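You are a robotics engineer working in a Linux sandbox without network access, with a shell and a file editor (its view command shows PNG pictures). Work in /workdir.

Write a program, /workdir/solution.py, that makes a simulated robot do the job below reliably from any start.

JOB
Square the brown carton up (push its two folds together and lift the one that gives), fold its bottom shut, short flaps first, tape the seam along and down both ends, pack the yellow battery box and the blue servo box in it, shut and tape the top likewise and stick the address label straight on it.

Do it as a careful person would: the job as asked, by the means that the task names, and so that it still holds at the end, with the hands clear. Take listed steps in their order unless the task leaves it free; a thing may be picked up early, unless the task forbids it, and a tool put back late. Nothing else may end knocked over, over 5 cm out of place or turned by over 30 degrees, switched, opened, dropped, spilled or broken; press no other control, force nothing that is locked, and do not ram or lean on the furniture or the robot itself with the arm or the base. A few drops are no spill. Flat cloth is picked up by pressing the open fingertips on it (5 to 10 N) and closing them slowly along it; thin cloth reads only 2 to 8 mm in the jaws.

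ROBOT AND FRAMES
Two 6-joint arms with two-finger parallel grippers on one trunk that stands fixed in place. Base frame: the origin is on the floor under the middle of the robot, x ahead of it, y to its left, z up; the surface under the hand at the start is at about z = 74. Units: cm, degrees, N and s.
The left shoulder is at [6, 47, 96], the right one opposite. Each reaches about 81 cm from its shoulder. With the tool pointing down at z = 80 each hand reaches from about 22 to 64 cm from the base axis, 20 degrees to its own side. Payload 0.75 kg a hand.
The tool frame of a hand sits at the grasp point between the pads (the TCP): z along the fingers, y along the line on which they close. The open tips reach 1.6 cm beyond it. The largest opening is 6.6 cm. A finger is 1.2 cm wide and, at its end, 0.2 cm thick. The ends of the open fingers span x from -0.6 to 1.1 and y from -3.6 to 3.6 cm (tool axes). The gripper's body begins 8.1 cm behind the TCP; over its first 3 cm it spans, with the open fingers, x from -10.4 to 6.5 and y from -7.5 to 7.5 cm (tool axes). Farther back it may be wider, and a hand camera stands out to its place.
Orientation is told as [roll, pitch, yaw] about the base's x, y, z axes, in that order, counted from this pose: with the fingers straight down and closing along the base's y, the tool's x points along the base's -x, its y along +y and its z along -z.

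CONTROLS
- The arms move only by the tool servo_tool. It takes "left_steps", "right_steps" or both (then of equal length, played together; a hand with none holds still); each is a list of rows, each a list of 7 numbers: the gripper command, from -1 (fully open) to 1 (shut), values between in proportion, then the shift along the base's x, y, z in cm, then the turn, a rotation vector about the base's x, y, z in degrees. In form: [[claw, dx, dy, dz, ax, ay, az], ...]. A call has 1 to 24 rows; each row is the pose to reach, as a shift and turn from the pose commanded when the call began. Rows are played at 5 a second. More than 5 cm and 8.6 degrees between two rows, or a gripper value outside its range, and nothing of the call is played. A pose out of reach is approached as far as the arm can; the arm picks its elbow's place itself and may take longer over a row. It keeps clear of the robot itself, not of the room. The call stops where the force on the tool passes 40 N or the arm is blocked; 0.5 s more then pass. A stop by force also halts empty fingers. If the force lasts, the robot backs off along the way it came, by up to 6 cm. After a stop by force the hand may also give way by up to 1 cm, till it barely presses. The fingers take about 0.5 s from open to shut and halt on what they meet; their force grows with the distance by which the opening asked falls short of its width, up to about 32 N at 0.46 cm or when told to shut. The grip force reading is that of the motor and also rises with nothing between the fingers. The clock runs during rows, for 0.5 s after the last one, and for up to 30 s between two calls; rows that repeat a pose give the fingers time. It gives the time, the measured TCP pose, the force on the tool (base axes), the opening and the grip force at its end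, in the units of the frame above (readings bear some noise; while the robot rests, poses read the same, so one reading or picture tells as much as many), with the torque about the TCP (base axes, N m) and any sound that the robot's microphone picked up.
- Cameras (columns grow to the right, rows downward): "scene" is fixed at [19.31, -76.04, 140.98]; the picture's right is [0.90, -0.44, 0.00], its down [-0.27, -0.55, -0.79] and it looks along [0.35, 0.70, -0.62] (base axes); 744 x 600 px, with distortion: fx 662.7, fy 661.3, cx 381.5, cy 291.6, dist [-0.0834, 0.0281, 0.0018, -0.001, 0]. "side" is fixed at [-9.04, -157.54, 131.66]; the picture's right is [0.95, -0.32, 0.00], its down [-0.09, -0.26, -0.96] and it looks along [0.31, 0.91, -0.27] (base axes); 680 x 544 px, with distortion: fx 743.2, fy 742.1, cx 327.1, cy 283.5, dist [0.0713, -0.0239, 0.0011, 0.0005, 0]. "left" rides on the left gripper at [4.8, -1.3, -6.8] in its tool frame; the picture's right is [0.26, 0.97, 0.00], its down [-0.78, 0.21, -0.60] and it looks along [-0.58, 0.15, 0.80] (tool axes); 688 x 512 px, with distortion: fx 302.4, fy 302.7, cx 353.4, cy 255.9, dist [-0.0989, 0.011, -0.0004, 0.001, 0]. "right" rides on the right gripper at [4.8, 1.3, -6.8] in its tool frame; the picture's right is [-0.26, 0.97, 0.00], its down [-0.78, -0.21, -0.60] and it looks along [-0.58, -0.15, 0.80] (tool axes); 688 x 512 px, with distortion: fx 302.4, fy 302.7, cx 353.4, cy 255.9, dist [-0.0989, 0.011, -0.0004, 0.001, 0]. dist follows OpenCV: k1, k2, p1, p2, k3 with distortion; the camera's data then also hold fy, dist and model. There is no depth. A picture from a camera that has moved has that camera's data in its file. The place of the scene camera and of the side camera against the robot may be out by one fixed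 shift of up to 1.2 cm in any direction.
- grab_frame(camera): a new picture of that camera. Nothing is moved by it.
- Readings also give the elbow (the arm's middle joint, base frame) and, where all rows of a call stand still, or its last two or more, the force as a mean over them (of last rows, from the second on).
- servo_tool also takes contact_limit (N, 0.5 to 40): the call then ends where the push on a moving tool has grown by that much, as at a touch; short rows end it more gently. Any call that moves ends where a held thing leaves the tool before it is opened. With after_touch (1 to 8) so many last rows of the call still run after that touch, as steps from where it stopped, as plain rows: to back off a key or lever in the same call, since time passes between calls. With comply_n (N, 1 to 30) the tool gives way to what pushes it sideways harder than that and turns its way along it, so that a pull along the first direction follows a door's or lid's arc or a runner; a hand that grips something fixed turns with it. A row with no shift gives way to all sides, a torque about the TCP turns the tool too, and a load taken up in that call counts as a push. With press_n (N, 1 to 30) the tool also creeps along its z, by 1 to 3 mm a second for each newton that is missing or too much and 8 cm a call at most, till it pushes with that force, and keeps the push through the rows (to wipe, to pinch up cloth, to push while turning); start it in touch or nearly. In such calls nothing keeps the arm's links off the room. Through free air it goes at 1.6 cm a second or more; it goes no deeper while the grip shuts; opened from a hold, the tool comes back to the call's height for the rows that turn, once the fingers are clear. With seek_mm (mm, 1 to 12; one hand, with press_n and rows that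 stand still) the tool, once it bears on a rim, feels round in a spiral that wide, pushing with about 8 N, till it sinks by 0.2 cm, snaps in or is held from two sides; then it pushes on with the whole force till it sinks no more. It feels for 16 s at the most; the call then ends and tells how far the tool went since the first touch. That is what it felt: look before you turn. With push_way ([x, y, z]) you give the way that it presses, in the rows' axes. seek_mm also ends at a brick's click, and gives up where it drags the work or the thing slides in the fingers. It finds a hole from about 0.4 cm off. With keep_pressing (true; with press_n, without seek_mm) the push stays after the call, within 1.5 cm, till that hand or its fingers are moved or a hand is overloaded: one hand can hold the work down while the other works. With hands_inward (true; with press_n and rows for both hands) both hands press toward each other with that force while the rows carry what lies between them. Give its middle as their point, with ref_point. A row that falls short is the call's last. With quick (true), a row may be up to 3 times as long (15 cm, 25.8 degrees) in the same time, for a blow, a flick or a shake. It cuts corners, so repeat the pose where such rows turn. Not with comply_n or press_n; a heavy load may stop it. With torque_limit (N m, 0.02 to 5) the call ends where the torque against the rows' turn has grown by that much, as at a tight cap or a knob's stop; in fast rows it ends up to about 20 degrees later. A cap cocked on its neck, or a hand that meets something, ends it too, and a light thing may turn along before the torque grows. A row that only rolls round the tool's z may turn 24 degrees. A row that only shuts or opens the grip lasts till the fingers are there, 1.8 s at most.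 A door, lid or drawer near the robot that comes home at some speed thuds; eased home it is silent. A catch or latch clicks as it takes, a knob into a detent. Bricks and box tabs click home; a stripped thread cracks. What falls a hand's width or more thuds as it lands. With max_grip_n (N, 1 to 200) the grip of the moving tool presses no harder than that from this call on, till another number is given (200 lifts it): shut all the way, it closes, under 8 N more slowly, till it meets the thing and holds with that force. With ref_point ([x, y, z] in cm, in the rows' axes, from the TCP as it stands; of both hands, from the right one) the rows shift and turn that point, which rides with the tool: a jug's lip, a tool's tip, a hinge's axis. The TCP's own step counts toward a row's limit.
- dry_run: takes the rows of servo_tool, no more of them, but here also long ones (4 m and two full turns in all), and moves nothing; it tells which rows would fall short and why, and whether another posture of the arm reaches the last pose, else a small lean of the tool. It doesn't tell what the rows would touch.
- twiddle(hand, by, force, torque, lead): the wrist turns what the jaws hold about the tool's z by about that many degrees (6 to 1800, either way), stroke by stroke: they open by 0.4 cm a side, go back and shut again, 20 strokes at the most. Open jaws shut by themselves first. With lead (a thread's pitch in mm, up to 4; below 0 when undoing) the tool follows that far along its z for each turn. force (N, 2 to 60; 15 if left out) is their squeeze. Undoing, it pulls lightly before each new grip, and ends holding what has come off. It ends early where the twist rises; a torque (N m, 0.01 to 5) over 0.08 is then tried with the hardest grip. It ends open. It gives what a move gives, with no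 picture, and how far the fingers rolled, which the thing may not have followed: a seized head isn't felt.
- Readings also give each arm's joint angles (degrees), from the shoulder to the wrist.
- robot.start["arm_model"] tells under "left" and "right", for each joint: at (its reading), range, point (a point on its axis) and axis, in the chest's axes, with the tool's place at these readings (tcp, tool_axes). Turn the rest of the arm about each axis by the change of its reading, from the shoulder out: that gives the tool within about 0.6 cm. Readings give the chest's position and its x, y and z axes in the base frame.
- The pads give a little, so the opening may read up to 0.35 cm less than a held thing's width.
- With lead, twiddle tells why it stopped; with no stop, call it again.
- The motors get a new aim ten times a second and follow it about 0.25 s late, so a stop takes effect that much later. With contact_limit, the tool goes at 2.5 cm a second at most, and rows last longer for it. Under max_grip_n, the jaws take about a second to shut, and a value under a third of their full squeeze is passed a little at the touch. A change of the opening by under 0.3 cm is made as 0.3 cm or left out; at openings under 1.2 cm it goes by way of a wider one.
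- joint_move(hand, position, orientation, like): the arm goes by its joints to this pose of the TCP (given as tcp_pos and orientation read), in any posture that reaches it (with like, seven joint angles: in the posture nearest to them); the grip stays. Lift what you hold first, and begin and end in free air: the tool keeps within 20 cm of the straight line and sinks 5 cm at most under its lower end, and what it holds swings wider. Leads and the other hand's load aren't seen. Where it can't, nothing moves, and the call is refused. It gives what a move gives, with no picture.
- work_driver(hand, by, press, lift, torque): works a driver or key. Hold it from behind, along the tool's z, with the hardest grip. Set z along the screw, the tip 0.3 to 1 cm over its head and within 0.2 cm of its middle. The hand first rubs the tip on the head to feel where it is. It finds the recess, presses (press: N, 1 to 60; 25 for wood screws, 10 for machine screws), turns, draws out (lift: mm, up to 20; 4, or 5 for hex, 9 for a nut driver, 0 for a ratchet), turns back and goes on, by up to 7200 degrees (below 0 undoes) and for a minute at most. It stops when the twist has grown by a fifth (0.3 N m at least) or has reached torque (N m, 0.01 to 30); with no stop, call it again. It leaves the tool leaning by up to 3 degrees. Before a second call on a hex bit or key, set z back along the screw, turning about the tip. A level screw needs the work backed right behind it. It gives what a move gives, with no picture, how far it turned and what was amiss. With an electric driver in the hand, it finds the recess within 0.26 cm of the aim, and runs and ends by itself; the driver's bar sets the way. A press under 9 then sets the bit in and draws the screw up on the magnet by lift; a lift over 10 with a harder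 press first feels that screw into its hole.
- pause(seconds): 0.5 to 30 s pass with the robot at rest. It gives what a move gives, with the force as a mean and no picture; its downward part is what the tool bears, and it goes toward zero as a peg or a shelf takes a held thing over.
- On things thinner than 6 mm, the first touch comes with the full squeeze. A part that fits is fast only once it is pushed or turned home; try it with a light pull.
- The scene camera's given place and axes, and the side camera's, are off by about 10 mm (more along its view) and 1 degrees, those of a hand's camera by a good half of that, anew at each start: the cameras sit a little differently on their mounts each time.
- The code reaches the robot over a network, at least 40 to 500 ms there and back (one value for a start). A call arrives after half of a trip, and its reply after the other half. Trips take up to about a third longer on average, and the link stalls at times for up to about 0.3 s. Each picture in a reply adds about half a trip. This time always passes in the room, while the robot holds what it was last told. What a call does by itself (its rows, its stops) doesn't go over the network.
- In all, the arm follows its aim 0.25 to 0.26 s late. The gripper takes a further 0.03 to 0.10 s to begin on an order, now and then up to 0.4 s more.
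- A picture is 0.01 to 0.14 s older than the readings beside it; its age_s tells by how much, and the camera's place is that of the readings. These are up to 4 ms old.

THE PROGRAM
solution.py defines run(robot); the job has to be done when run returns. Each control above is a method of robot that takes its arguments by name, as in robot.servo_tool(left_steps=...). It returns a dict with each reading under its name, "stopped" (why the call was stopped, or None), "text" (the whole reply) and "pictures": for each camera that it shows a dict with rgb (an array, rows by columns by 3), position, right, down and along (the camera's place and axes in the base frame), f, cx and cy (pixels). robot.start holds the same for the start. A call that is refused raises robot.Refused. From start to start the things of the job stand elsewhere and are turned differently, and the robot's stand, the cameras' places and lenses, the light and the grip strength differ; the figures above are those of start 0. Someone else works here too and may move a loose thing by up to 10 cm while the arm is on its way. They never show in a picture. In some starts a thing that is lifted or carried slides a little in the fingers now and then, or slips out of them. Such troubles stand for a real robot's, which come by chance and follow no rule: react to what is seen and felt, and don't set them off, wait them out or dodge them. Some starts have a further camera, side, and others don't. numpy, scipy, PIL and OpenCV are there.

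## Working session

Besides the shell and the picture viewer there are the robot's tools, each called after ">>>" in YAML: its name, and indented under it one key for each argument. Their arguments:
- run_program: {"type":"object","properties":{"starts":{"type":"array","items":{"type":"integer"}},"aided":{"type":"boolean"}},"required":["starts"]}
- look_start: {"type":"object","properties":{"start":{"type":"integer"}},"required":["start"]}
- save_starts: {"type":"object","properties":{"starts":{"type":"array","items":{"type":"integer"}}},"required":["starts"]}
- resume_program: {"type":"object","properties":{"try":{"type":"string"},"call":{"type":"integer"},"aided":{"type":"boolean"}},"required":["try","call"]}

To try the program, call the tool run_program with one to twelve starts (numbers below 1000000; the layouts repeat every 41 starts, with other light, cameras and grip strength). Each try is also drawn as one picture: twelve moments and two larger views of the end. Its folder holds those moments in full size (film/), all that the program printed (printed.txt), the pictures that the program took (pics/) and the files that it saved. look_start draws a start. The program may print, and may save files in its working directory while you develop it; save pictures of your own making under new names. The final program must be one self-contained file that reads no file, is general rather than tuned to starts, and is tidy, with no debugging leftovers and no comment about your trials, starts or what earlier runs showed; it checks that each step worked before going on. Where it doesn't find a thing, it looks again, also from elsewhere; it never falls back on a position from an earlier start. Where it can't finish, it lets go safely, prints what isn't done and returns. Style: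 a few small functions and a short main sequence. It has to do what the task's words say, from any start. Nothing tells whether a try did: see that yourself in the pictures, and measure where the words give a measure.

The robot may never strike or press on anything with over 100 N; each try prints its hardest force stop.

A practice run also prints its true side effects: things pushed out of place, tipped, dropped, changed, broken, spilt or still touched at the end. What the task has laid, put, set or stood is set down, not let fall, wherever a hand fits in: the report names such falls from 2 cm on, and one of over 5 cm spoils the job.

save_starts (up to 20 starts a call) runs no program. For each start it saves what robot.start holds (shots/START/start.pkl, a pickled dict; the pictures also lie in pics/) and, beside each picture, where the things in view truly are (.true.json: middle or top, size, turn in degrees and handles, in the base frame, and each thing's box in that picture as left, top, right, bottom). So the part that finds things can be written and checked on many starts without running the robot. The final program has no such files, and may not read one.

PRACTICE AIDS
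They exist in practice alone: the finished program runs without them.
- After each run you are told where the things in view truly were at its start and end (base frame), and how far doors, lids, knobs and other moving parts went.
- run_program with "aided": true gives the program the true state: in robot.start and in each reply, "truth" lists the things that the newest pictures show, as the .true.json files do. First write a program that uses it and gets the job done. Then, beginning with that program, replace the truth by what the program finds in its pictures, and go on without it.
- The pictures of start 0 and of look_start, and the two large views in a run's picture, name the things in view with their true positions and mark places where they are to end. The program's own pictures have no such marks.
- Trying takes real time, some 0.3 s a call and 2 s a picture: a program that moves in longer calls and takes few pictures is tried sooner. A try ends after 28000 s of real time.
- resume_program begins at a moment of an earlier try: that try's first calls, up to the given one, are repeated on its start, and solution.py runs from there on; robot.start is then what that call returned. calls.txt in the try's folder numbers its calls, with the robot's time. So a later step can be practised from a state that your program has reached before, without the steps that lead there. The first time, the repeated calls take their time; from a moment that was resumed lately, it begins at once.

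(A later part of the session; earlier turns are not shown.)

```bash
cd /workdir && cat src/a_base.py src/b_sight.py
```

```text
"""Sets up a flat carton, tapes its bottom, packs two boxes, tapes its top and sticks the label on.

Lengths are in cm, angles in degrees. A hand's pose is the point between its fingertips and its tool axes.
"""
import contextlib
import itertools

import cv2
import numpy as np
from scipy import ndimage
from scipy.optimize import least_squares
from scipy.spatial.transform import Rotation

X, Y, UP = np.eye(3)
DOWN = np.diag([-1.0, 1.0, -1.0])       # tool axes with the fingers straight down
FLIP = np.diag([-1.0, -1.0, 1.0])       # half a roll of the hand
OPEN, SHUT = 6.6, 0.0                   # openings of the fingers
TABLE = 74.0
TIP = 1.6                               # from the TCP to the fingertips
FRICTION = np.array([0.17, 0.38, 0.45, 0.15, 0.3, 0.15])    # by how much each joint trails its command, unloaded
SAG = np.array([0, 1.6, -0.2, 0, 0, 0])                     # and by how much it hangs below it
JOINT_MIN = np.array([-175, -104, 16, -175, -105, -175])
JOINT_MAX = np.array([175, 70, 178, 175, 126, 175])
FINGER = np.array([[-0.6, 0, 0], [1.1, 0, 0], [-0.6, 0.3, 0], [1.1, 0.3, 0],       # from its inner face
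                   [3.2, 0, -7], [-3.2, 0, -7], [3.2, 1.9, -7], [-3.2, 1.9, -7]])
PALM = np.array([[x, y, z] for x, half, z in ((1.5, 7.5, -9.7), (-1.5, 7.5, -9.7), (6.5, 2.5, -8.2), (-10.4, 2.1, -11),
                                              (-7, 2.1, -9.7), (0, 3, -21)) for y in (-half, 0, half)])


class Trouble(Exception):
    """A step did not work."""


# ---------------------------------------------------------------- geometry

def unit(v):
    v = np.asarray(v, float)
    return v / np.linalg.norm(v)


def spin(vector):
    """The rotation matrix of a rotation vector."""
    return cv2.Rodrigues(np.radians(np.asarray(vector, float)))[0]


def turn(axis, angle):
    return spin(unit(axis) * angle)


def rotvec(R):
    return np.degrees(Rotation.from_matrix(R).as_rotvec())


def wrap(angle, period=360):
    return (angle + period / 2) % period - period / 2


def heading(angle):
    return turn(UP, angle) @ X


def bearing(v):
    return np.degrees(np.arctan2(v[1], v[0]))


def point(xy, z):
    return np.array([xy[0], xy[1], z], float)


def tool(z, y):
    """Tool axes with the fingers along z, closing along y."""
    z = unit(z)
    y = unit(np.asarray(y, float) - z * np.dot(y, z))
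    return np.column_stack([np.cross(y, z), y, z])


def slant(way, dip):
    """Tool axes with the fingers pointing that way and dipped below the level, the camera underneath."""
    return tool(cos(dip) * unit(way) - sin(dip) * UP, np.cross(UP, way))


def hand_points(p, R, opening=OPEN):
    """Points on the outside of a hand."""
    finger = np.concatenate([a + np.linspace(0, 1, 6)[:, None] * (b - a)
                             for a, b in zip(FINGER[[1, 0, 3, 2]], FINGER[4:])]) + opening / 2 * Y
    return p + np.concatenate([finger, finger * [1, -1, 1], PALM]) @ R.T


def extent(R, opening, way):
    """How far the fingertips stand out that way from the point between them."""
    tips = FINGER[:4] + opening / 2 * Y
    return (np.concatenate([tips, tips * [1, -1, 1]]) @ R.T @ way).max()


def cos(angle):
    return np.cos(np.radians(angle))


def sin(angle):
    return np.sin(np.radians(angle))


class Frame:
    """A place on the table, with the axes u (its heading) and v (to the left of that)."""

    def __init__(self, pose):
        self.pose = np.array(pose, float)
        self.u, self.v = heading(pose[2]), heading(pose[2] + 90)

    def at(self, u, v, height):
        return point(self.pose, TABLE + height) + u * self.u + v * self.v

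    def local(self, points):
        return (points - self.at(0, 0, 0)) @ np.column_stack([self.u, self.v, UP])


# ---------------------------------------------------------------- the arms

class Arm:
    """One arm: its kinematics, where it truly is (p, R), and where it was last sent (aim, aim_R)."""

    def __init__(self, side):
        self.side = side
        self.mirror = np.array([1, 1, 1, 1, 1, 1] if side == 'right' else [-1, 1, 1, -1, 1, -1])
        self.shoulder = np.array([6, -47 * self.mirror[0], 96.0])
        self.offset = np.zeros(6)       # true joint angles less the readings
        self.mount = np.zeros(6)        # shift and turn of the hand camera on its mount
        self.grip = OPEN
        self.busy = False               # holding the carton down

    def forward(self, q):
        a = q * self.mirror
        upper = spin(a[0] * UP) @ spin(a[1] * Y)
        fore = upper @ spin(a[2] * Y)
        R = fore @ spin(a[3] * UP) @ spin(a[4] * Y) @ spin(a[5] * UP)
        return self.shoulder + upper @ [5.95, 0, 30] + 30 * fore[:, 2] + (20 + TIP) * R[:, 2], R

    def joints(self, p, R, near=None):
        """The joint angles for a pose, or None beyond reach."""
        w = p - (20 + TIP) * R[:, 2] - self.shoulder
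        waist, r, upper = bearing(w), np.hypot(w[0], w[1]), np.hypot(5.95, 30)
        c = (w @ w - upper ** 2 - 900) / (60 * upper)
        if abs(c) > 1:
            return None
        bend, crank = np.arccos(c), np.arctan2(5.95, 30)
        lift = np.degrees(np.arctan2(r, w[2]) - np.arctan2(30 * np.sin(bend), upper + 30 * np.cos(bend)) - crank)
        elbow = np.degrees(bend + crank)
        M = (spin(waist * UP) @ spin((lift + elbow) * Y)).T @ R
        pitch = np.degrees(np.arccos(np.clip(M[2, 2], -1, 1)))
        q = np.array([waist, lift, elbow, bearing(M[:, 2]), pitch, bearing(M[2] * [-1, 1, 1])])
        both = [wrap(q) * self.mirror, wrap(q + [0, 0, 0, 180, -2 * pitch, 180]) * self.mirror]
        return both[0] if near is None else min(both, key=lambda s: np.abs(s - near).sum())

    def slack(self, p, R):
        """How far the nearest joint is from its end at this pose; below 0 it is out of reach."""
        q = self.joints(p, R)
        return -99.0 if q is None else min(np.min(q - JOINT_MIN), np.min(JOINT_MAX - q))

    def easier(self, p, R):
        """These tool axes or the same rolled half a turn, whichever twists the wrist less."""
        return min(R, R @ FLIP, key=lambda axes: 999 if self.slack(p, axes) < -90 else abs(self.joints(p, axes)[5]))

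    def arc(self, start, end, n):
        """Poses at which each joint turns evenly, with the arm raised where the hand would swing low."""
        t = np.linspace(0, 1, n + 1)[:, None]
        for rise in range(0, 25, 3):
            poses = [self.forward(q) for q in start + t * (end - start) - rise * np.sin(np.pi * t) * np.eye(6)[1]]
            lowest = np.array([hand_points(p, R)[:, 2].min() for p, R in poses])
            if lowest.min() > min(lowest[0], lowest[-1], 100) - 0.7:
                break
        return poses[1:]

    def true_pose(self, q, p, R, offset):
        """Where a pose that is read at these joint angles truly is."""
        (p0, R0), (p1, R1) = self.forward(q), self.forward(q + offset)
        return p + p1 - p0, R1 @ R0.T @ R

    def read(self, reply):
        r = {k[len(self.side) + 1:]: v for k, v in reply.items() if k.startswith(self.side + '_')}
        R = Rotation.from_euler('xyz', r['orientation'], degrees=True).as_matrix() @ DOWN
        self.q = np.delete(np.array(r['joint angles'], float), 2)
        self.reading = (self.q, np.array(r['tcp_pos']) + TIP * R[:, 2], R)
        self.p, self.R = self.true_pose(*self.reading, self.offset)
        self.force = np.array(r.get('mean force', r['force']), float)
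        self.width = r['width']

    def rest(self):
        """After a stop, aim and command are where the hand is."""
        self.aim, self.aim_R = self.p, self.R
        self.told, self.told_R = self.reading[1:]
        self.last, self.lead = self.q + self.offset, np.zeros(6)

    def trim(self):
        """In free air, the next move makes up for what the hand misses its aim by."""
        self.told = self.told + self.p - self.aim
        self.told_R = self.R @ self.aim_R.T @ self.told_R
        self.last = self.q + self.offset

    def commands(self, path, lead):
        """What to tell the arm for a path: less the joints' offsets and sag, and ahead by what friction holds back."""
        out = []
        for p, R, grip in path:
            q = self.joints(p, R, self.last)
            if q is None:
                raise Trouble(f'the {self.side} hand cannot reach {np.round(p)}')
            if lead:
                band = FRICTION + 0.52 * (sin(q[1] + 11) + sin(q[1] + q[2])) * np.eye(6)[1]
                self.lead = np.clip(self.lead + 8 * band * (q - self.last), -band, band)
            out.append((*self.forward(q - self.offset - SAG + self.lead), grip))
            self.last = q
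        return out

    def rows(self, commands):
        """Rows for servo_tool, counted from what the arm was last told."""
        tcp, R0 = self.told - TIP * self.told_R[:, 2], self.told_R
        self.told, self.told_R = commands[-1][:2]
        return [[float(v) for v in (1 - 2 * grip / OPEN, *(p - TIP * R[:, 2] - tcp), *rotvec(R @ R0.T))]
                for p, R, grip in commands]


def interpolate(starts, goals, step, sweep):
    """For each arm, evenly spaced poses from its start through its goals; the arms pass their goals together."""
    paths, now = {arm: [] for arm in goals}, starts
    for k in range(max(map(len, goals.values()))):
        to = {}
        for arm, stops in goals.items():
            stop = tuple(stops[min(k, len(stops) - 1)]) + (None,) * 3
            to[arm] = [old if new is None else new for old, new in zip(now[arm], stop)]
        turns = {arm: rotvec(to[arm][1] @ now[arm][1].T) for arm in goals}
        need = max(max(np.linalg.norm(to[arm][0] - now[arm][0]) / step, np.linalg.norm(turns[arm]) / sweep)
                   for arm in goals)
        for t in np.linspace(0, 1, max(1, int(np.ceil(need - 1e-6))) + 1)[1:]:
            for arm in goals:
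                (p, R, _), (p1, _, grip) = now[arm], to[arm]
                paths[arm].append((p + t * (p1 - p), spin(t * turns[arm]) @ R, grip))
        now = to
    return paths


class Bot:
    """Moves both arms, in true coordinates."""

    def __init__(self, robot):
        self.robot = robot
        self.places, self.parking = {}, {}      # where things were last seen, and where they are out of the way
        self.corner, self.flaps = 2, np.zeros(4)    # the angles of the carton's corners and of its upper flaps
        self.rim = None                         # how high the carton's rim is, once it stands
        self.taped = False                      # whether tape holds its upper flaps
        self.heard = ''
        self.L, self.R = self.arms = Arm('left'), Arm('right')
        self.note(robot.start)
        for arm in self.arms:
            arm.rest()

    def note(self, reply):
        self.reply = reply
        self.heard += ''.join(line for line in reply['text'].splitlines() if line.startswith('heard'))
        for arm in self.arms:
            arm.read(reply)

    def pause(self, seconds=0.5):
        self.note(self.robot.pause(seconds=seconds))

    def play(self, paths, free=False, lead=True, **options):
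        """Plays a path for each arm. Gives the reason of a stop, or None."""
        feels = 'press_n' in options
        commands = {arm: arm.commands(path, lead and not feels) for arm, path in paths.items()}
        commands = interpolate({arm: (arm.told, arm.told_R, arm.grip) for arm in paths}, commands, 4.5, 8)
        for arm, path in paths.items():
            arm.aim, arm.aim_R, arm.grip = path[-1]
        for i in range(0, max(map(len, commands.values())), 24):
            rows = {arm.side + '_steps': arm.rows(c[i:i + 24]) for arm, c in commands.items()}
            self.note(self.robot.servo_tool(**rows, **options))
            why = self.reply['stopped'] or ('out of reach' if 'out of reach' in self.reply['text'] else None)
            if why or feels:
                for arm in paths:
                    arm.rest()
            if why:
                return why
        if free:
            for arm in paths:
                arm.trim()
        return None

    def go(self, goals, step=2.5, sweep=5.5, **options):
        """Straight moves through goals = {arm: [(p, R, grip), ...]}; what is None or left out stays."""
        starts = {arm: (arm.aim, arm.aim_R, arm.grip) for arm in goals}
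        return self.play(interpolate(starts, goals, step, sweep), **options)

    def move(self, arm, p=None, R=None, grip=None, **options):
        return self.go({arm: [(p, R, grip)]}, **options)

    def check(self, why):
        if why:
            raise Trouble(f'a move was cut short ({why})')

    def travel(self, goals):
        """A move through free air to goals = {arm: (p, R, grip)}."""
        ends = {arm: (arm.q + arm.offset, arm.joints(p, R)) for arm, (p, R, _) in goals.items()}
        if any(q is None for _, q in ends.values()):
            raise Trouble('a pose is out of reach')
        n = int(max(np.abs(q1 - q0) @ [1.5, 1.5, 1.2, 0.7, 0.7, 0.7] for q0, q1 in ends.values()) / 6) + 3
        self.check(self.play({arm: [(p, R, goals[arm][2]) for p, R in arm.arc(*ends[arm], n)] for arm in goals},
                             free=True))

    def reach(self, goals, **options):
        """A straight move through free air that ends exactly at its goals."""
        self.check(self.go(goals, free=True, **options))
        for _ in range(2):
            off = [arm for arm in goals if np.linalg.norm(arm.aim - arm.p) > 0.2]
            if off:
                self.check(self.go({arm: [()] for arm in off}, free=True))

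    def bear(self, arm, force, way=-UP, most=4.0):
        """The hand goes on along the way until it pushes with that force."""
        gone = 0
        while gone == 0 or force + arm.force @ way > 0.5:
            step = np.clip((force + arm.force @ way) / 20, 0.25, 0.7)
            gone += step
            if gone > most:
                raise Trouble('the hand meets nothing to press on')
            self.check(self.move(arm, arm.aim + step * way, step=0.5))

    def feel(self, arm, p):
        """The hand comes down on what it should touch at p, and lifts off. Gives how much higher that was."""
        self.reach({arm: [(p + 1.5 * UP,)]})
        self.check(self.move(arm, p - 0.6 * UP, step=0.5))
        higher = (arm.p - p) * UP
        self.reach({arm: [(p + higher + 0.9 * UP,)]}, step=0.7)
        print('   felt', arm.side, higher[2].round(2))  #DEV
        return higher

    def grip(self, arm, opening, force=200):
        """Moves only the fingers; what slides between them on the way does not end that. Gives their opening."""
        for _ in range(10):
            why = self.play({arm: [(arm.aim, arm.aim_R, opening)] * 6}, max_grip_n=force)
            if 'held thing' not in (why or ''):
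                break
        self.check(why)
        return arm.width


# ---------------------------------------------------------------- the hand cameras

CAMERA = np.array([4.8, 1.3, -8.4])         # the right hand's, from the fingertips; the left one's is mirrored
SIGHT = np.array([-0.38, -0.12, 0.92])      # the way in which it sees past the fingers best
ASIDE = {'left': [28, 42, 104], 'right': [30, -56, 102]}
SURVEY = {      # joint angles from which the cameras see the table with the wrists set very differently
    'left': [[7, -19, 140, 74, 40, 104], [9, 10, 93, 35, 96, -12], [40, 30, 74, 41, 89, 1],
             [32, 40, 48, 45, 94, 100], [59, 5, 93, -1, 56, 101], [47, 33, 54, -10, 79, -99],
             [70, 10, 110, -69, 42, -112]],
    'right': [[-35, -19, 136, 63, 68, 84], [-17, 10, 107, 55, 80, 95], [35, -10, 137, 79, 39, 18],
              [31, 29, 72, 31, 90, 14], [40, 31, 53, -17, 99, -110], [54, 30, 75, -52, 93, -121],
              [41, -29, 139, -56, 66, -53]]}


class View:
    """A picture from a hand camera: projects points and casts rays in the base frame."""

    def __init__(self, picture, arm):
        self.arm, self.reading, self.width = arm, arm.reading, arm.width
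        self.rgb = np.ascontiguousarray(picture['rgb'])
        self.K = np.array([[picture['f'], 0, picture['cx']], [0, picture.get('fy', picture['f']), picture['cy']],
                           [0, 0, 1.0]])
        self.dist = np.array(picture.get('dist', np.zeros(5)), float)
        u, _, vt = np.linalg.svd(np.column_stack([picture['right'], picture['down'], picture['along']]))
        _, p, R = arm.reading
        self.in_hand = R.T @ (picture['position'] - p), R.T @ u @ vt
        self.place()

    def place(self):
        """Puts the camera where the arm's calibration says it is."""
        p, R = self.hand = self.arm.true_pose(*self.reading, self.arm.offset)
        self.p = p + R @ (self.in_hand[0] + self.arm.mount[:3])
        self.R = R @ spin(self.arm.mount[3:]) @ self.in_hand[1]
        self.cache = {}

    def project(self, points):
        c = (points - self.p) @ self.R
        x, y = (np.clip(c[..., k] / np.maximum(c[..., 2], 1e-3), -1.7, 1.7) for k in (0, 1))
        k1, k2, p1, p2, k3 = self.dist
        r2 = np.minimum(x * x + y * y, 3.0)
        k = 1 + r2 * (k1 + r2 * (k2 + r2 * k3))
        bent = x * k + 2 * p1 * x * y + p2 * (r2 + 2 * x * x), y * k + p1 * (r2 + 2 * y * y) + 2 * p2 * x * y
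        return np.stack(bent, -1) * self.K[[0, 1], [0, 1]] + self.K[:2, 2]

    def rays(self, pixels):
        """In the camera's axes."""
        flat = cv2.undistortPointsIter(np.reshape(pixels, (-1, 1, 2)).astype(float), self.K, self.dist, None, None,
                                       (cv2.TERM_CRITERIA_COUNT, 25, 0))[:, 0]
        return np.column_stack([flat, np.ones(len(flat))])

    def sample(self, image, points):
        """The image's values where the points are seen; zero outside the picture."""
        pixels = self.project(points).astype(np.float32)
        rows = pixels.reshape(-1, pixels.shape[-2], 2)
        values = np.concatenate([cv2.remap(image, part, None, cv2.INTER_LINEAR)
                                 for part in np.array_split(rows, len(rows) // 30000 + 1)])
        return values.reshape(pixels.shape[:-1] + image.shape[2:])

    def clear(self):
        """A mask of the picture without its rim and the hand's own fingers."""
        if 'clear' not in self.cache:
            mask = np.ones(self.rgb.shape[:2], np.float32)
            for side in (-1, 1):
                outline = (FINGER + self.width / 2 * Y) * [1, side, 1]
                pixels = self.project(self.hand[0] + outline @ self.hand[1].T)
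                pixels = np.concatenate([pixels, pixels[-4:] + [side * 150, 400], pixels[-4:] + [0, 400]])
                cv2.fillConvexPoly(mask, cv2.convexHull(pixels.astype(np.int32)), 0)
            self.cache['clear'] = cv2.erode(mask, np.ones((11, 11)), borderValue=0)
        return self.cache['clear']

    def sees(self, points):
        return self.sample(self.clear(), points) > 0.99

    def edges(self, blur):
        if blur not in self.cache:
            self.cache[blur] = edge_field(self.rgb, self.clear(), blur)
        return self.cache[blur]


def grid(low, high, z, per_cm):
    """Level points in rows of y and columns of x."""
    x, y = np.meshgrid(*(np.arange(a, b, 1 / per_cm) for a, b in zip(low, high)))
    return np.stack([x, y, np.full_like(x, z)], -1)


def table_features(view):
    """Places, rays and descriptors of the features in a view, found as if seen from straight above."""
    low, per_cm = np.array([18, -60]), 11
    points = grid(low, [72, 32], TABLE, per_cm)
    steep = np.linalg.norm(points - view.p, axis=-1) < 1.8 * (view.p[2] - TABLE)
    mask = cv2.erode((view.sees(points) & steep).astype(np.uint8), np.ones((7, 7)))
    image = view.sample(view.rgb[..., 2] // 2 + view.rgb[..., 1] // 2, points)
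    found, descriptors = cv2.SIFT_create(contrastThreshold=0.006).detectAndCompute(image, mask)
    best = np.argsort([-f.response for f in found])[:2500]
    places = np.array([point(low + np.array(found[k].pt) / per_cm - 0.25 / per_cm, TABLE) for k in best])
    return places, view.rays(view.project(places)), descriptors[best]


def matched_rays(views):
    """For features that look alike in two views: the views' numbers, the rays, and whether they fit a plane."""
    features, out = [table_features(v) for v in views], []
    for (i, a), (j, b) in itertools.combinations(enumerate(features), 2):
        pairs = np.array([(m.queryIdx, m.trainIdx) for m, other in cv2.BFMatcher().knnMatch(a[2], b[2], k=2)
                          if m.distance < 0.85 * other.distance], int).reshape(-1, 2)
        pairs = pairs[np.linalg.norm(a[0][pairs[:, 0]] - b[0][pairs[:, 1]], axis=1) < 10]
        if len(pairs) >= 10:
            good = cv2.findHomography(a[0][pairs[:, 0], :2], b[0][pairs[:, 1], :2], cv2.RANSAC, 0.3)[1].ravel()
            out += [(i, j, a[1][m], b[1][n], bool(g) and good.sum() >= 12) for (m, n), g in zip(pairs, good)]
    return [np.array(column) for column in zip(*out)]


def calibrate(arms, views):
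    """Finds the joints' offsets and the cameras' mounts at which all views agree. Gives what is left of the error."""
    first, second, first_ray, second_ray, use = matched_rays(views)
    spread = np.tile([1, 0.25, 0.25, 3, 3, 3, 0.7, 0.7, 0.9, 0.5, 0.5, 0.5], 2)

    def meeting(x):
        """How far each two rays miss each other, how high over the table they meet, and at what angle."""
        for arm, part in zip(arms, x.reshape(2, 2, 6)):
            arm.offset, arm.mount = part
        for v in views:
            v.place()
        places, axes = np.array([v.p for v in views]), np.array([v.R for v in views])
        ways = [np.einsum('nij,nj->ni', axes[k], ray) for k, ray in ((first, first_ray), (second, second_ray))]
        slopes = [w[:, :2] / w[:, 2:] for w in ways]
        hits = [places[k, :2] + s * (TABLE - places[k, 2:]) for k, s in zip((first, second), slopes)]
        gap, parallax = hits[0] - hits[1], slopes[0] - slopes[1]
        angle = np.linalg.norm(parallax, axis=1)
        return ((gap[:, 0] * parallax[:, 1] - gap[:, 1] * parallax[:, 0]) / angle,
                -(gap * parallax).sum(1) / angle ** 2, angle)

    def errors(x, noise, use, level):
        miss, height, angle = meeting(x)
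        e = np.concatenate([miss[use], (height * angle)[level]]) / noise
        return np.concatenate([np.sign(e) * np.sqrt(np.log1p(e * e)) * 0.5, x / spread])

    x, level = np.zeros(24), np.zeros_like(use)
    for noise in (1.0, 0.2, 0.1, 0.07, 0.07):
        x = least_squares(errors, x, args=(noise, use, level), x_scale=spread, max_nfev=10).x
        miss, height, angle = meeting(x)
        if noise < 1:
            use = (np.abs(miss) < 0.3) & (height > -1.5) & (height < 12)
            heights = np.arange(-1.5, 1.5, 0.02)
            density = np.exp(-((height[use & (angle > 0.3), None] - heights) / 0.15) ** 2).sum(0)
            peaks = (density == ndimage.maximum_filter1d(density, 31)) & (density > 0.35 * density.max())
            level = use & (np.abs(height - heights[peaks][0]) < 0.2 + 0.05 / angle) & (angle > 0.2)
    print('CAL', use.sum(), level.sum(), np.bincount(np.r_[first[use], second[use]]), np.median(np.abs(miss[use])).round(3), heights[peaks], '\n', x.reshape(2, 12))  #DEV
    return np.median(np.abs(miss[use]))


def photo(bot, arm):
    return View(bot.robot.grab_frame(camera=arm.side)['pictures'][arm.side], arm)


def look(bot, arm, target, distance, *sights):
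    """Pictures of the target from that distance, looking about along each sight. The hand starts high and empty."""
    views, mirror = [], np.array([1, arm.mirror[0], 1])
    for sight in sights or [-UP]:
        options = []
        for lean, roll in itertools.product((0, 0.2, 0.4, 0.7), range(0, 360, 20)):
            way = unit(unit(sight) + lean * heading(bearing(target - arm.shoulder)))
            R = turn(way, roll) @ tool(way, Y) @ tool(SIGHT * mirror, Y).T
            p = target - distance * way - R @ (CAMERA * mirror)
            q, hand = arm.joints(p, R), hand_points(p, R)
            free = np.all((hand[:, 0] < 60) & ((hand[:, 0] > 20) | (hand[:, 2] > 93)))
            if free and arm.slack(p, R) > 6 and q[4] > 15 and abs(q[3]) < 100:
                options.append((np.abs(q - arm.q).sum() + 500 * lean, p, R))
        if options:
            _, p, R = min(options, key=lambda o: o[0])
            bot.travel({arm: (p, R, OPEN)})
            bot.pause()
            views.append(photo(bot, arm))
    if not views:
        raise Trouble('there is no place to look from')
    keep('look', views)  #DEV
    return views


def rise(bot, *arms, height=95):
    """The hands go straight up, drawing in where they have to."""
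    goals = {}
    for arm in arms:
        p = point(arm.aim, max(arm.aim[2], height))
        while arm.slack(p, arm.aim_R) < -90:
            p = p - heading(bearing(p - arm.shoulder))
        goals[arm] = [(p,)]
    bot.check(bot.go(goals, free=True))


def stand_aside(bot, *arms):
    """The hands rise and go to the sides."""
    rise(bot, *arms)
    bot.travel({arm: (np.array(ASIDE[arm.side], float), DOWN, OPEN) for arm in arms})


def survey(bot):
    """Looks over the table with both hands, and calibrates them on what they see."""
    views = []
    stand_aside(bot, *bot.arms)
    for arm in bot.arms:
        for q in SURVEY[arm.side]:
            bot.travel({arm: (*arm.forward(np.array(q, float)), OPEN)})
            bot.pause()
            views.append(photo(bot, arm))
        stand_aside(bot, arm)
    keep('survey', views)  #DEV
    if calibrate(bot.arms, views) > 0.1:
        raise Trouble('the hand cameras do not agree')
    for arm in bot.arms:
        arm.read(bot.reply)
        arm.rest()
    return views
```

```bash
cd /workdir && cat src/c_fit.py src/d_things.py src/e_clear.py
```

```text
# ---------------------------------------------------------------- fitting shapes to pictures

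def edge_field(rgb, clear, blur):
    """Where a picture has edges and which way they run: the cosine and sine of twice their normal's angle."""
    image = cv2.GaussianBlur(np.log(rgb.astype(np.float32) + 15), (0, 0), 0.8)
    dy, dx = np.gradient(image, axis=(0, 1))
    energy = cv2.GaussianBlur((dx * dx + dy * dy).mean(2), (0, 0), 1.6) + 0.009 ** 2
    field = np.stack([(dx * dx - dy * dy).mean(2), (2 * dx * dy).mean(2)], -1) * (clear / energy)[..., None]
    return cv2.GaussianBlur(field, (0, 0), blur) * np.float32(np.sqrt(1 + blur ** 2 / 2))


def hidden(eye, points, faces):
    """Which points the faces (parallelograms) hide from the eye."""
    a, b = faces[:, 1] - faces[:, 0], faces[:, 3] - faces[:, 0]
    frames = np.linalg.inv(np.stack([a, b, np.cross(a, b) / np.linalg.norm(np.cross(a, b), axis=1)[:, None]], -1))
    e = np.einsum('fij,fj->fi', frames, eye - faces[:, 0])
    p = np.einsum('fij,nfj->nfi', frames, points[:, None] - faces[:, 0])
    t = e[:, 2] / (e[:, 2] - p[..., 2] + 1e-9)
    hit = e[:, :2] + t[..., None] * (p[..., :2] - e[:, :2])
    return ((t > 0) & (t < 0.998) & (hit > 0).all(-1) & (hit < 1).all(-1)).any(1)


def agreement(views, shape, guess, spacing):
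    """Gives a function that scores many poses near the guess by how well the shape's edges lie on the views' edges,
    and the number of places at which it compares them."""
    faces = shape(guess[None])[0]
    ends = np.roll(faces, -1, 1).reshape(-1, 3)
    counts = np.round(np.linalg.norm(ends - faces.reshape(-1, 3), axis=1) / spacing).astype(int)
    edge = np.repeat(np.arange(len(counts)), counts)
    part = np.concatenate([(np.arange(n) + 0.5) / max(n, 1) for n in counts])[:, None]

    def marks(x):
        faces = shape(x)
        a, b = (f.reshape(len(x), -1, 3)[:, edge] for f in (faces, np.roll(faces, -1, 2)))
        return (a + part * (b - a)).astype(np.float32), (b - a).astype(np.float32)

    points = marks(guess[None])[0][0]
    shown = [v.sees(points) & ~hidden(v.p, points, faces) for v in views]

    def score(x, blur):
        points, ways = marks(x)
        total = np.zeros(len(x))
        for v, seen in zip(views, shown):
            if seen.any():
                here = v.project(points[:, seen])
                dx, dy = np.moveaxis(v.project(points[:, seen] + 0.02 * ways[:, seen]) - here, -1, 0)
                field = cv2.remap(v.edges(blur), here.astype(np.float32), None, cv2.INTER_LINEAR)
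                total += ((field[..., 0] * (dy * dy - dx * dx) - field[..., 1] * 2 * dx * dy)
                          / (dx * dx + dy * dy + 1e-9)).sum(1)
        return total / max(np.sum(shown), 20)

    return score, np.sum(shown)


def fit(views, shape, guess, spread, tries=1200, spacing=1.5):
    """The pose near the guess at which the shape fits the views best, and how well it fits."""
    random, guess, spread = np.random.default_rng(0), np.array(guess, float), np.array(spread, float)
    crowd = guess + spread * random.normal(size=(tries, len(guess)))
    for blur, rounds in ((5, 5), (2, 6), (0.6, 6)):
        score = agreement(views, shape, crowd[:20].mean(0) if blur < 5 else guess, spacing)[0]
        for _ in range(rounds):
            crowd = crowd[np.argsort(-score(crowd, blur))[:40]]
            a, b, c = crowd[random.integers(0, 40, (3, 200))]
            steps = spread * random.normal(size=a.shape) * (random.random(a.shape) < 0.4) * 0.1 * blur
            crowd = np.concatenate([crowd, a + 0.6 * (b - c) + steps * random.random((200, 1))])
    scores = score(crowd, 0.6)
    return crowd[scores.argmax()], scores.max()


def placed(faces, x):
    """Faces put on the table at the places and turns x[:, :3]."""
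    c, s = (f(np.radians(x[:, 2]))[:, None, None] for f in (np.cos, np.sin))
    along, across, up = np.moveaxis(faces + np.zeros((len(x), 1, 1, 1)), -1, 0)
    return np.stack([x[:, 0, None, None] + c * along - s * across, x[:, 1, None, None] + s * along + c * across,
                     TABLE + up], -1)


def face(corner, a, b):
    corner, a, b = np.broadcast_arrays(corner, a, b)
    return np.stack([corner, corner + a, corner + a + b, corner + b], -2)


def block(size, middle=(0, 0), foot=0.0):
    """The top and the sides of a block."""
    a, b, c = np.diag(size)
    low = point(middle, foot) - (a + b) / 2
    return np.array([face(low + c, a, b), face(low, a, c), face(low + b, a, c), face(low, b, c), face(low + a, b, c)])


def mosaic(views, images, points):
    """The views' images at the points, blended so that the steepest views count most."""
    weights = np.array([v.sees(points) * ((v.p[2] - points[..., 2]) / np.linalg.norm(points - v.p, axis=-1)) ** 4
                        for v in views])
    values = np.array([v.sample(image, points) for v, image in zip(views, images)])
    return np.einsum('vij,vij...->ij...', weights / (weights.sum(0) + 0.02), values)


class Plan:
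    """The table from straight above, pieced together from views at one height; shapes are fitted to it roughly."""
    low, high, per_cm, p = np.array([16, -86]), np.array([76, 38]), 4, np.array([45, 0, 1e4])

    def __init__(self, views, height):
        self.views, self.points = views, grid(self.low, self.high, TABLE + height, self.per_cm)
        self.rgb = mosaic(views, [cv2.GaussianBlur(v.rgb, (0, 0), 1) for v in views], self.points)

    def project(self, points):
        return (points[..., :2] - self.low) * self.per_cm

    def sees(self, points):
        return np.ones(points.shape[:-1], bool)

    def edges(self, blur):
        return edge_field(self.rgb, 1.0, blur).astype(np.float32)


# ---------------------------------------------------------------- the things

CARD, FLAP = 0.35, 7.0
LENGTH, WIDTH, HEIGHT = 20.0, 14.0, 9.1         # inside the carton
BOXES = {'yellow': (11.0, 3.5, 3.5), 'blue': (7.0, 4.8, 2.8)}


def tube(corner_angle, upper, lower=None):
    """The carton's faces about its middle, its length along x. Flaps go round from the one at -y, 0 is straight."""
    a = np.radians(corner_angle)
    side = np.column_stack([np.cos(a), np.sin(a), 0 * a])
    corner, faces = -LENGTH / 2 * X - WIDTH / 2 * side, []
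    for k, way in enumerate((X + 0 * side, side, -X + 0 * side, -side)):
        length, half = (WIDTH, HEIGHT / 2 - CARD) if k % 2 else (LENGTH, HEIGHT / 2)
        out = np.cross(way, UP)
        faces.append(face(corner + CARD * out - half * UP, length * way, 2 * half * UP))
        for end, flaps in ((UP, upper), (-UP, lower)):
            if flaps is not None:
                c, s = (f(np.radians(flaps))[..., k, None] for f in (np.cos, np.sin))
                faces.append(face(corner + 0.3 * way + half * end + CARD * (c * out + s * end),
                                  (length - 0.6) * way, FLAP * (c * end - s * out)))
        corner = corner + length * way
    return np.stack(faces, 1)


def lying_carton(x):
    """x: the middle of the long wall on the table, its heading, the corner angle and that of the flap nearest on top."""
    a = x[:, 3, None, None]
    along, up, across = np.moveaxis(tube(x[:, 3], np.zeros(4), x[:, 4:] * [0, 0, 1, 0]), -1, 0)
    return placed(np.stack([along + WIDTH / 2 * cos(a), across, up + WIDTH / 2 * sin(a) + CARD], -1), x)


def flat_carton(x):
    return lying_carton(np.column_stack([x, np.tile((2, 0), (len(x), 1))]))


def ring(middle, radius, height):
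    corners = [point(middle, height) + radius * heading(a) for a in range(0, 361, 24)]
    return np.array([face(a, b - a, 0.02 * unit(np.cross(UP, b - a))) for a, b in zip(corners, corners[1:])])


HANDLE, HUB = block((12.4, 2.2, 3.2), (-9.0, -1.7), 1.3), ring((3.3, 0.9), 3.75, 5.5)
GUN = np.concatenate([HANDLE, HUB, ring((3.3, 0.9), 5.3, 5.4)])
LABEL = block((7.6, 11.4, 7.5))[:1]
FEEDER = np.concatenate([LABEL, block((11.8, 10.9, 7.4), (0, 2.95))])


def tint(view, colour):
    """How much each pixel has that colour, from 0 to 1."""
    r, g, b = np.moveaxis(np.log(cv2.GaussianBlur(view.rgb, (0, 0), 1).astype(np.float32) + 8), -1, 0)
    lead = {'yellow': g - b - 1.6 * np.abs(r - g) - 0.3, 'blue': b - r - 0.4, 'red': r - 2 * g + b - 0.3}[colour]
    return np.clip(lead / 0.15, 0, 1) * (view.rgb.max(2) > 45)


def spots(views, colour, outlines, turns):
    """The two likeliest poses at which these level outlines are filled with that colour."""
    points = grid(Plan.low, Plan.high, TABLE + outlines[0][0, 2], 3)
    plan, scores = mosaic(views, [tint(v, colour) for v in views], points).astype(np.float32), []
    for angle in turns:
        inside = np.zeros((121, 121), np.float32)
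        for outline in outlines:
            cv2.fillConvexPoly(inside, np.round(60 + 3 * outline @ turn(UP, angle).T)[:, :2].astype(np.int32), 1)
        around = cv2.dilate(inside, np.ones((9, 9))) - inside
        scores.append(cv2.filter2D(plan, -1, inside / inside.sum() - 0.5 * around / around.sum(),
                                   borderType=cv2.BORDER_CONSTANT))
    scores, out = np.array(scores), []
    while len(out) < 2 and scores.max() > 0.25:
        k, i, j = np.unravel_index(scores.argmax(), scores.shape)
        out.append((*points[i, j, :2], turns[k]))
        scores[:, np.linalg.norm(points - points[i, j], axis=-1) < 7] = 0
    return out


def best_fit(views, faces, guesses):
    """The pose at which these faces fit best, tried from each guess; None where none fits well."""
    fits = [fit(views, lambda x: placed(faces, x), guess, (0.6, 0.6, 6), 600, 0.8) for guess in guesses]
    print('   fits', *[f'{x} {s:.2f}' for x, s in fits])  #DEV
    pose, score = max(fits, key=lambda f: f[1], default=(None, 0))
    return pose if score > 0.55 else None


def find_box(views, colour, foot=0.0):
    faces = block(BOXES[colour], foot=foot)
    return best_fit(views, faces, spots(views, colour, faces[:1], range(0, 180, 10)))


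def find_gun(views):
    return best_fit(views, GUN, spots(views, 'red', [HANDLE[0], HUB[:, 0]], range(-60, 61, 5)))


def find_label(views):
    rough = fit([Plan(views, 7.5)], lambda x: placed(FEEDER[:2], x), (56, 12, -90), (5, 8, 14), 12000)[0]
    return best_fit(views, FEEDER, [rough])


def find_flat_carton(views):
    rough = fit([Plan(views, 1)], flat_carton, (40, -9, -90), (7, 8, 28), 20000)[0]
    pose, score = fit(views, flat_carton, rough, (0.4, 0.4, 1.5), 300)
    print('   carton', rough, pose, score)  #DEV
    return pose if score > 0.6 else None


# ---------------------------------------------------------------- making room

FINDERS = {'carton': find_flat_carton, 'gun': find_gun, 'label': find_label,
           'yellow': lambda views: find_box(views, 'yellow'), 'blue': lambda views: find_box(views, 'blue')}
SWEEP = {'left': [(38, 20), (48, 12), (36, 4)], 'right': [(42, -12), (52, -25), (38, -35), (46, -50), (38, -65)]}
GUN_GRIP = (-5.2, -1.7, 0.8)        # on the gun's handle, next to the roll


def locate(bot, name, finder=None):
    """Looks for a thing where it was last seen, and else all over the table."""
    finder = finder or FINDERS[name]
    places = [(arm, xy) for arm in bot.arms for xy in SWEEP[arm.side] if not arm.busy]
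    if bot.places.get(name) is not None:
        xy = bot.places[name][:2]
        places.sort(key=lambda place: np.linalg.norm(place[1] - xy))
        places.insert(0, (bot.L if xy[1] > 6 else bot.R, xy))
    for arm, xy in places:
        make_way(bot, arm)
        pose = finder(look(bot, arm, point(xy, TABLE + 2), 32 if name in ('gun', 'carton') else 27))
        if pose is not None:
            bot.places[name] = pose
            versus(name, pose)  #DEV
            return Frame(pose)
    raise Trouble(f'the {name} thing is not to be seen')


def confirm(bot, arm, shape, frame):
    """A last look from where the hand is, just before it touches a thing. Gives the thing's frame."""
    pose, score = fit([photo(bot, arm)], shape, frame.pose, (0.5, 0.5, 2), 500, 1)
    print('   confirm', pose - frame.pose, round(score, 2))  #DEV
    if score < 0.5 or np.any(np.abs(pose - frame.pose) > (1.5, 1.5, 8)):
        raise Trouble('a thing is not where it was seen')
    return Frame(pose)


def make_way(bot, arm):
    """The other hand stands aside, and this one is high."""
    other = bot.L if arm is bot.R else bot.R
    if abs(other.p[1]) < 30 and not other.busy:
        stand_aside(bot, other)
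    if arm.p[2] < 88:
        rise(bot, arm, height=89)


def take_stock(bot):
    views = survey(bot)
    for name, finder in FINDERS.items():
        bot.places[name] = finder(views)
    gauge(bot)  #DEV
    for name in FINDERS:
        if bot.places[name] is None:
            locate(bot, name)
    corners = flat_carton(np.array([bot.places['carton'], opening_place(bot)]))
    row = min(-43, corners[..., 1].min() - 5)
    bot.parking = {'blue': (35, row, 85), 'yellow': (48, row, 20), 'gun': (45, min(row - 15, bot.places['gun'][1]), 0)}


def grip_gun(bot, roll, force=200):
    """The right hand takes the gun by its handle, with its camera turned by that much. Gives where the gun lay."""
    arm, gun = bot.R, locate(bot, 'gun')
    for _ in range(3):
        p, R = gun.at(*GUN_GRIP), turn(UP, gun.pose[2] + roll) @ DOWN
        bot.travel({arm: (p + 11 * UP, R, OPEN)})
        seen = best_fit([photo(bot, arm)], GUN, [gun.pose])
        if seen is not None and np.linalg.norm(seen[:2] - gun.pose[:2]) < 1:
            bot.reach({arm: [(p + 4.5 * UP, R, 4.6)]})
            bot.check(bot.move(arm, p, step=1))
            if not 1.6 < bot.grip(arm, SHUT, force) < 2.7:
                raise Trouble('the gun is not in the fingers')
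            return gun
        gun = locate(bot, 'gun')
    raise Trouble('the gun is not where it was seen')


def let_go(bot, arm, opening, height=89):
    bot.grip(arm, opening)
    bot.check(bot.move(arm, arm.aim - 5 * arm.aim_R[:, 2], step=1.5, free=True))
    rise(bot, arm, height=height)


def withdraw(bot, arm):
    """Wherever the hand is, it eases off, lets go and rises."""
    arm.rest()
    arm.busy = False
    if arm.p[2] < 97:
        bot.move(arm, grip=min(max(arm.grip, arm.width + 1.6), OPEN), max_grip_n=200)
        bot.move(arm, arm.aim - 4 * arm.aim_R[:, 2] + UP, step=1.2, free=True)
        rise(bot, arm, height=97)


def slide_gun(bot, goal):
    """Slides the gun over the table to a place. Gives where it lay."""
    was = grip_gun(bot, 0)
    bot.check(bot.move(bot.R, Frame(goal).at(*GUN_GRIP) + 0.3 * UP, turn(UP, goal[2]) @ DOWN, step=1.5))
    let_go(bot, bot.R, 4.6)
    bot.places['gun'] = np.array(goal, float)
    if np.any(np.abs(locate(bot, 'gun').pose - goal) > (2.5, 2.5, 12)):
        raise Trouble('the gun has not followed')
    return was.pose


def park_gun(bot):
    bot.places.setdefault('home', bot.places['gun'])
    was = slide_gun(bot, bot.parking['gun'])
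    if np.linalg.norm(was[:2] - bot.places['home'][:2]) < 12:
        bot.places['home'] = was


def clearance(bot, points, but):
    """How far the points keep from the table and from the things on it, but one."""
    shapes = [('label', LABEL), ('label', FEEDER[1:]), ('gun', HANDLE), ('gun', block((17.5, 12.5, 5.5), (6.6, 0))),
              ('carton', block((LENGTH + 1, WIDTH + 1, ON_FLAPS if bot.rim else 0)))]
    gaps = [points[:, 2] - TABLE + 0.5]
    for name, faces in shapes + [(colour, block(size)) for colour, size in BOXES.items()]:
        if name != but and faces[..., 2].max() > 0 and bot.places[name] is not None:
            local = Frame(bot.places[name]).local(points)
            gaps.append(np.maximum(faces.min((0, 1)) - local, local - faces.max((0, 1))).max(1))
    return np.min(gaps)


def box_hold(box, colour, foot, pitch, shift=0.0, roll=0.0):
    """The hand's pose on a box that it takes across, tipped along the box by pitch and across it by roll."""
    R = turn(box.u, roll) @ turn(box.v, pitch) @ turn(UP, box.pose[2]) @ DOWN
    return box.at(shift, 0, foot + BOXES[colour][2] - 1.6), R


def plan_grasp(bot, colour, foot):
    """The hand and its hold that take a box most upright and clear of other things; best the right hand."""
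    options = []
    for arm, half, pitch, roll, shift in itertools.product(bot.arms, (0, 180), range(-45, 46, 15), range(-20, 21, 10),
                                                           (0, -1, 1)):
        box, hold = Frame(bot.places[colour] + (0, 0, half)), (pitch, shift * (BOXES[colour][0] / 4 - 0.7))
        p, R = box_hold(box, colour, foot, *hold, roll)
        if min(arm.slack(p - back * R[:, 2], R) for back in (0, 8)) > 4 and arm.joints(p, R)[4] > 12:
            hand = np.concatenate([hand_points(p - back * R[:, 2], R, BOXES[colour][1] + 1.6) for back in (0, 2)])
            cost = abs(pitch) / 12 + abs(roll) / 4 + abs(shift) + 5 * (arm is bot.L) + abs(arm.joints(p, R)[5]) / 200
            options.append((cost + 15 * max(0, 1 - clearance(bot, hand, colour)), arm, box, hold, roll))
    if not options:
        raise Trouble(f'the {colour} box is out of reach')
    print('   grasp', [(round(o[0], 1), o[1].side, o[3], o[4]) for o in sorted(options, key=lambda o: o[0])[:2]])  #DEV
    return min(options, key=lambda o: o[0])[1:]


def pick_box(bot, colour, foot, plan=plan_grasp):
    """Finds a box and lifts it a little. Gives the hand and its hold."""
    size = BOXES[colour]
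    for _ in range(4):
        locate(bot, colour, lambda views: find_box(views, colour, foot))
        arm, box, hold, roll = plan(bot, colour, foot)
        p, R = box_hold(box, colour, foot, *hold, roll)
        make_way(bot, arm)
        bot.travel({arm: (p - 8 * R[:, 2] + (4 + abs(hold[0]) / 15) * UP, R, OPEN)})
        bot.reach({arm: [(p - 7 * R[:, 2],)]})
        seen = best_fit([photo(bot, arm)], block(size, foot=foot), [box.pose])
        if seen is not None and np.all(np.abs(seen - box.pose) < (1, 1, 8)):
            p, R = box_hold(Frame(seen), colour, foot, *hold, roll)
            bot.reach({arm: [(p - 3.5 * R[:, 2], R, size[1] + 1.6)]})
            bot.check(bot.move(arm, p, step=0.8))
            if abs(bot.grip(arm, SHUT, 15) - size[1]) > 0.6:
                raise Trouble(f'the {colour} box is not in the fingers')
            back = -heading(bot.places['label'][2] + 90)
            bot.check(bot.go({arm: [(p + 3 * UP,), (p + 3.5 * UP + 1.5 * back,), (p + 4.5 * UP + 2 * back,)]}, step=1))
            return arm, hold
    raise Trouble(f'the {colour} box is not where it was seen')


def put_box(bot, arm, colour, hold, places):
    """Carries the box low to the first of the places (pose, foot) that the hand reaches well, and sets it down."""
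    start = arm.aim, arm.aim_R, arm.grip
    for pose, foot in places:
        p, R = box_hold(Frame(pose), colour, foot, *hold)
        path = interpolate({arm: start}, {arm: [(point(p, arm.aim[2]), R), (p + 1.2 * UP,)]}, 2, 4)[arm]
        angles = [arm.joints(*stop[:2]) for stop in path]
        if min(arm.slack(*stop[:2]) for stop in path) > 2 and np.abs(np.diff(angles, axis=0)).max() < 25:
            bot.check(bot.play({arm: path}, free=True))
            bot.check(bot.move(arm, p - 0.2 * UP, step=0.5))
            let_go(bot, arm, BOXES[colour][1] + 1.6)
            bot.places[colour] = np.array(pose, float)
            return foot
    bot.move(arm, arm.aim - 4.3 * UP, step=1)
    raise Trouble(f'there is no way to carry the {colour} box')


def handover_places(bot, colour):
    """Free places that both hands reach, wholly on the flat carton or wholly off it."""
    carton, options = Frame(bot.places['carton']), []
    for pose in itertools.product(range(30, 42, 2), range(-8, 9, 2), range(-180, 180, 30)):
        corners = placed(block(np.add(BOXES[colour], (1, 1, 0))), np.array([pose]))[0, 0]
        on = np.all(np.abs(carton.local(corners)[:, :2] - (7, 0)) < (17, 11.5), axis=1)
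        if corners[:, 0].min() > 27 and clearance(bot, np.vstack([corners, corners.mean(0)]) - UP, colour) > 2:
            far = np.hypot(pose[0] - 6, abs(pose[1]) + 47)
            options.append((far + 12 * (on.any() and not on.all()) + abs(wrap(pose[2] - 40, 180)) / 30, pose, on.mean()))
    return [(pose, 1.1 * share) for _, pose, share in sorted(options)]


def park_box(bot, colour):
    """Takes a box out of the way to where the right hand can fetch it, by way of the left hand if need be."""
    foot = 0.0
    for _ in range(3):
        arm, hold = pick_box(bot, colour, foot)
        if arm is bot.R:
            x, y, way = bot.parking[colour]
            put_box(bot, arm, colour, hold, [((x, y, way + a + half), 0.0) for a in (0, 20, -20, 45, 90) for half in (0, 180)])
            return
        foot = put_box(bot, arm, colour, hold, handover_places(bot, colour))
    raise Trouble(f'the right hand does not get at the {colour} box')


def park_boxes(bot):
    for colour in sorted(BOXES, key=lambda c: bot.places[c][0] + bot.places[c][1]):
        if bot.places[colour][1] > bot.parking[colour][1] + 3:
            park_box(bot, colour)
```

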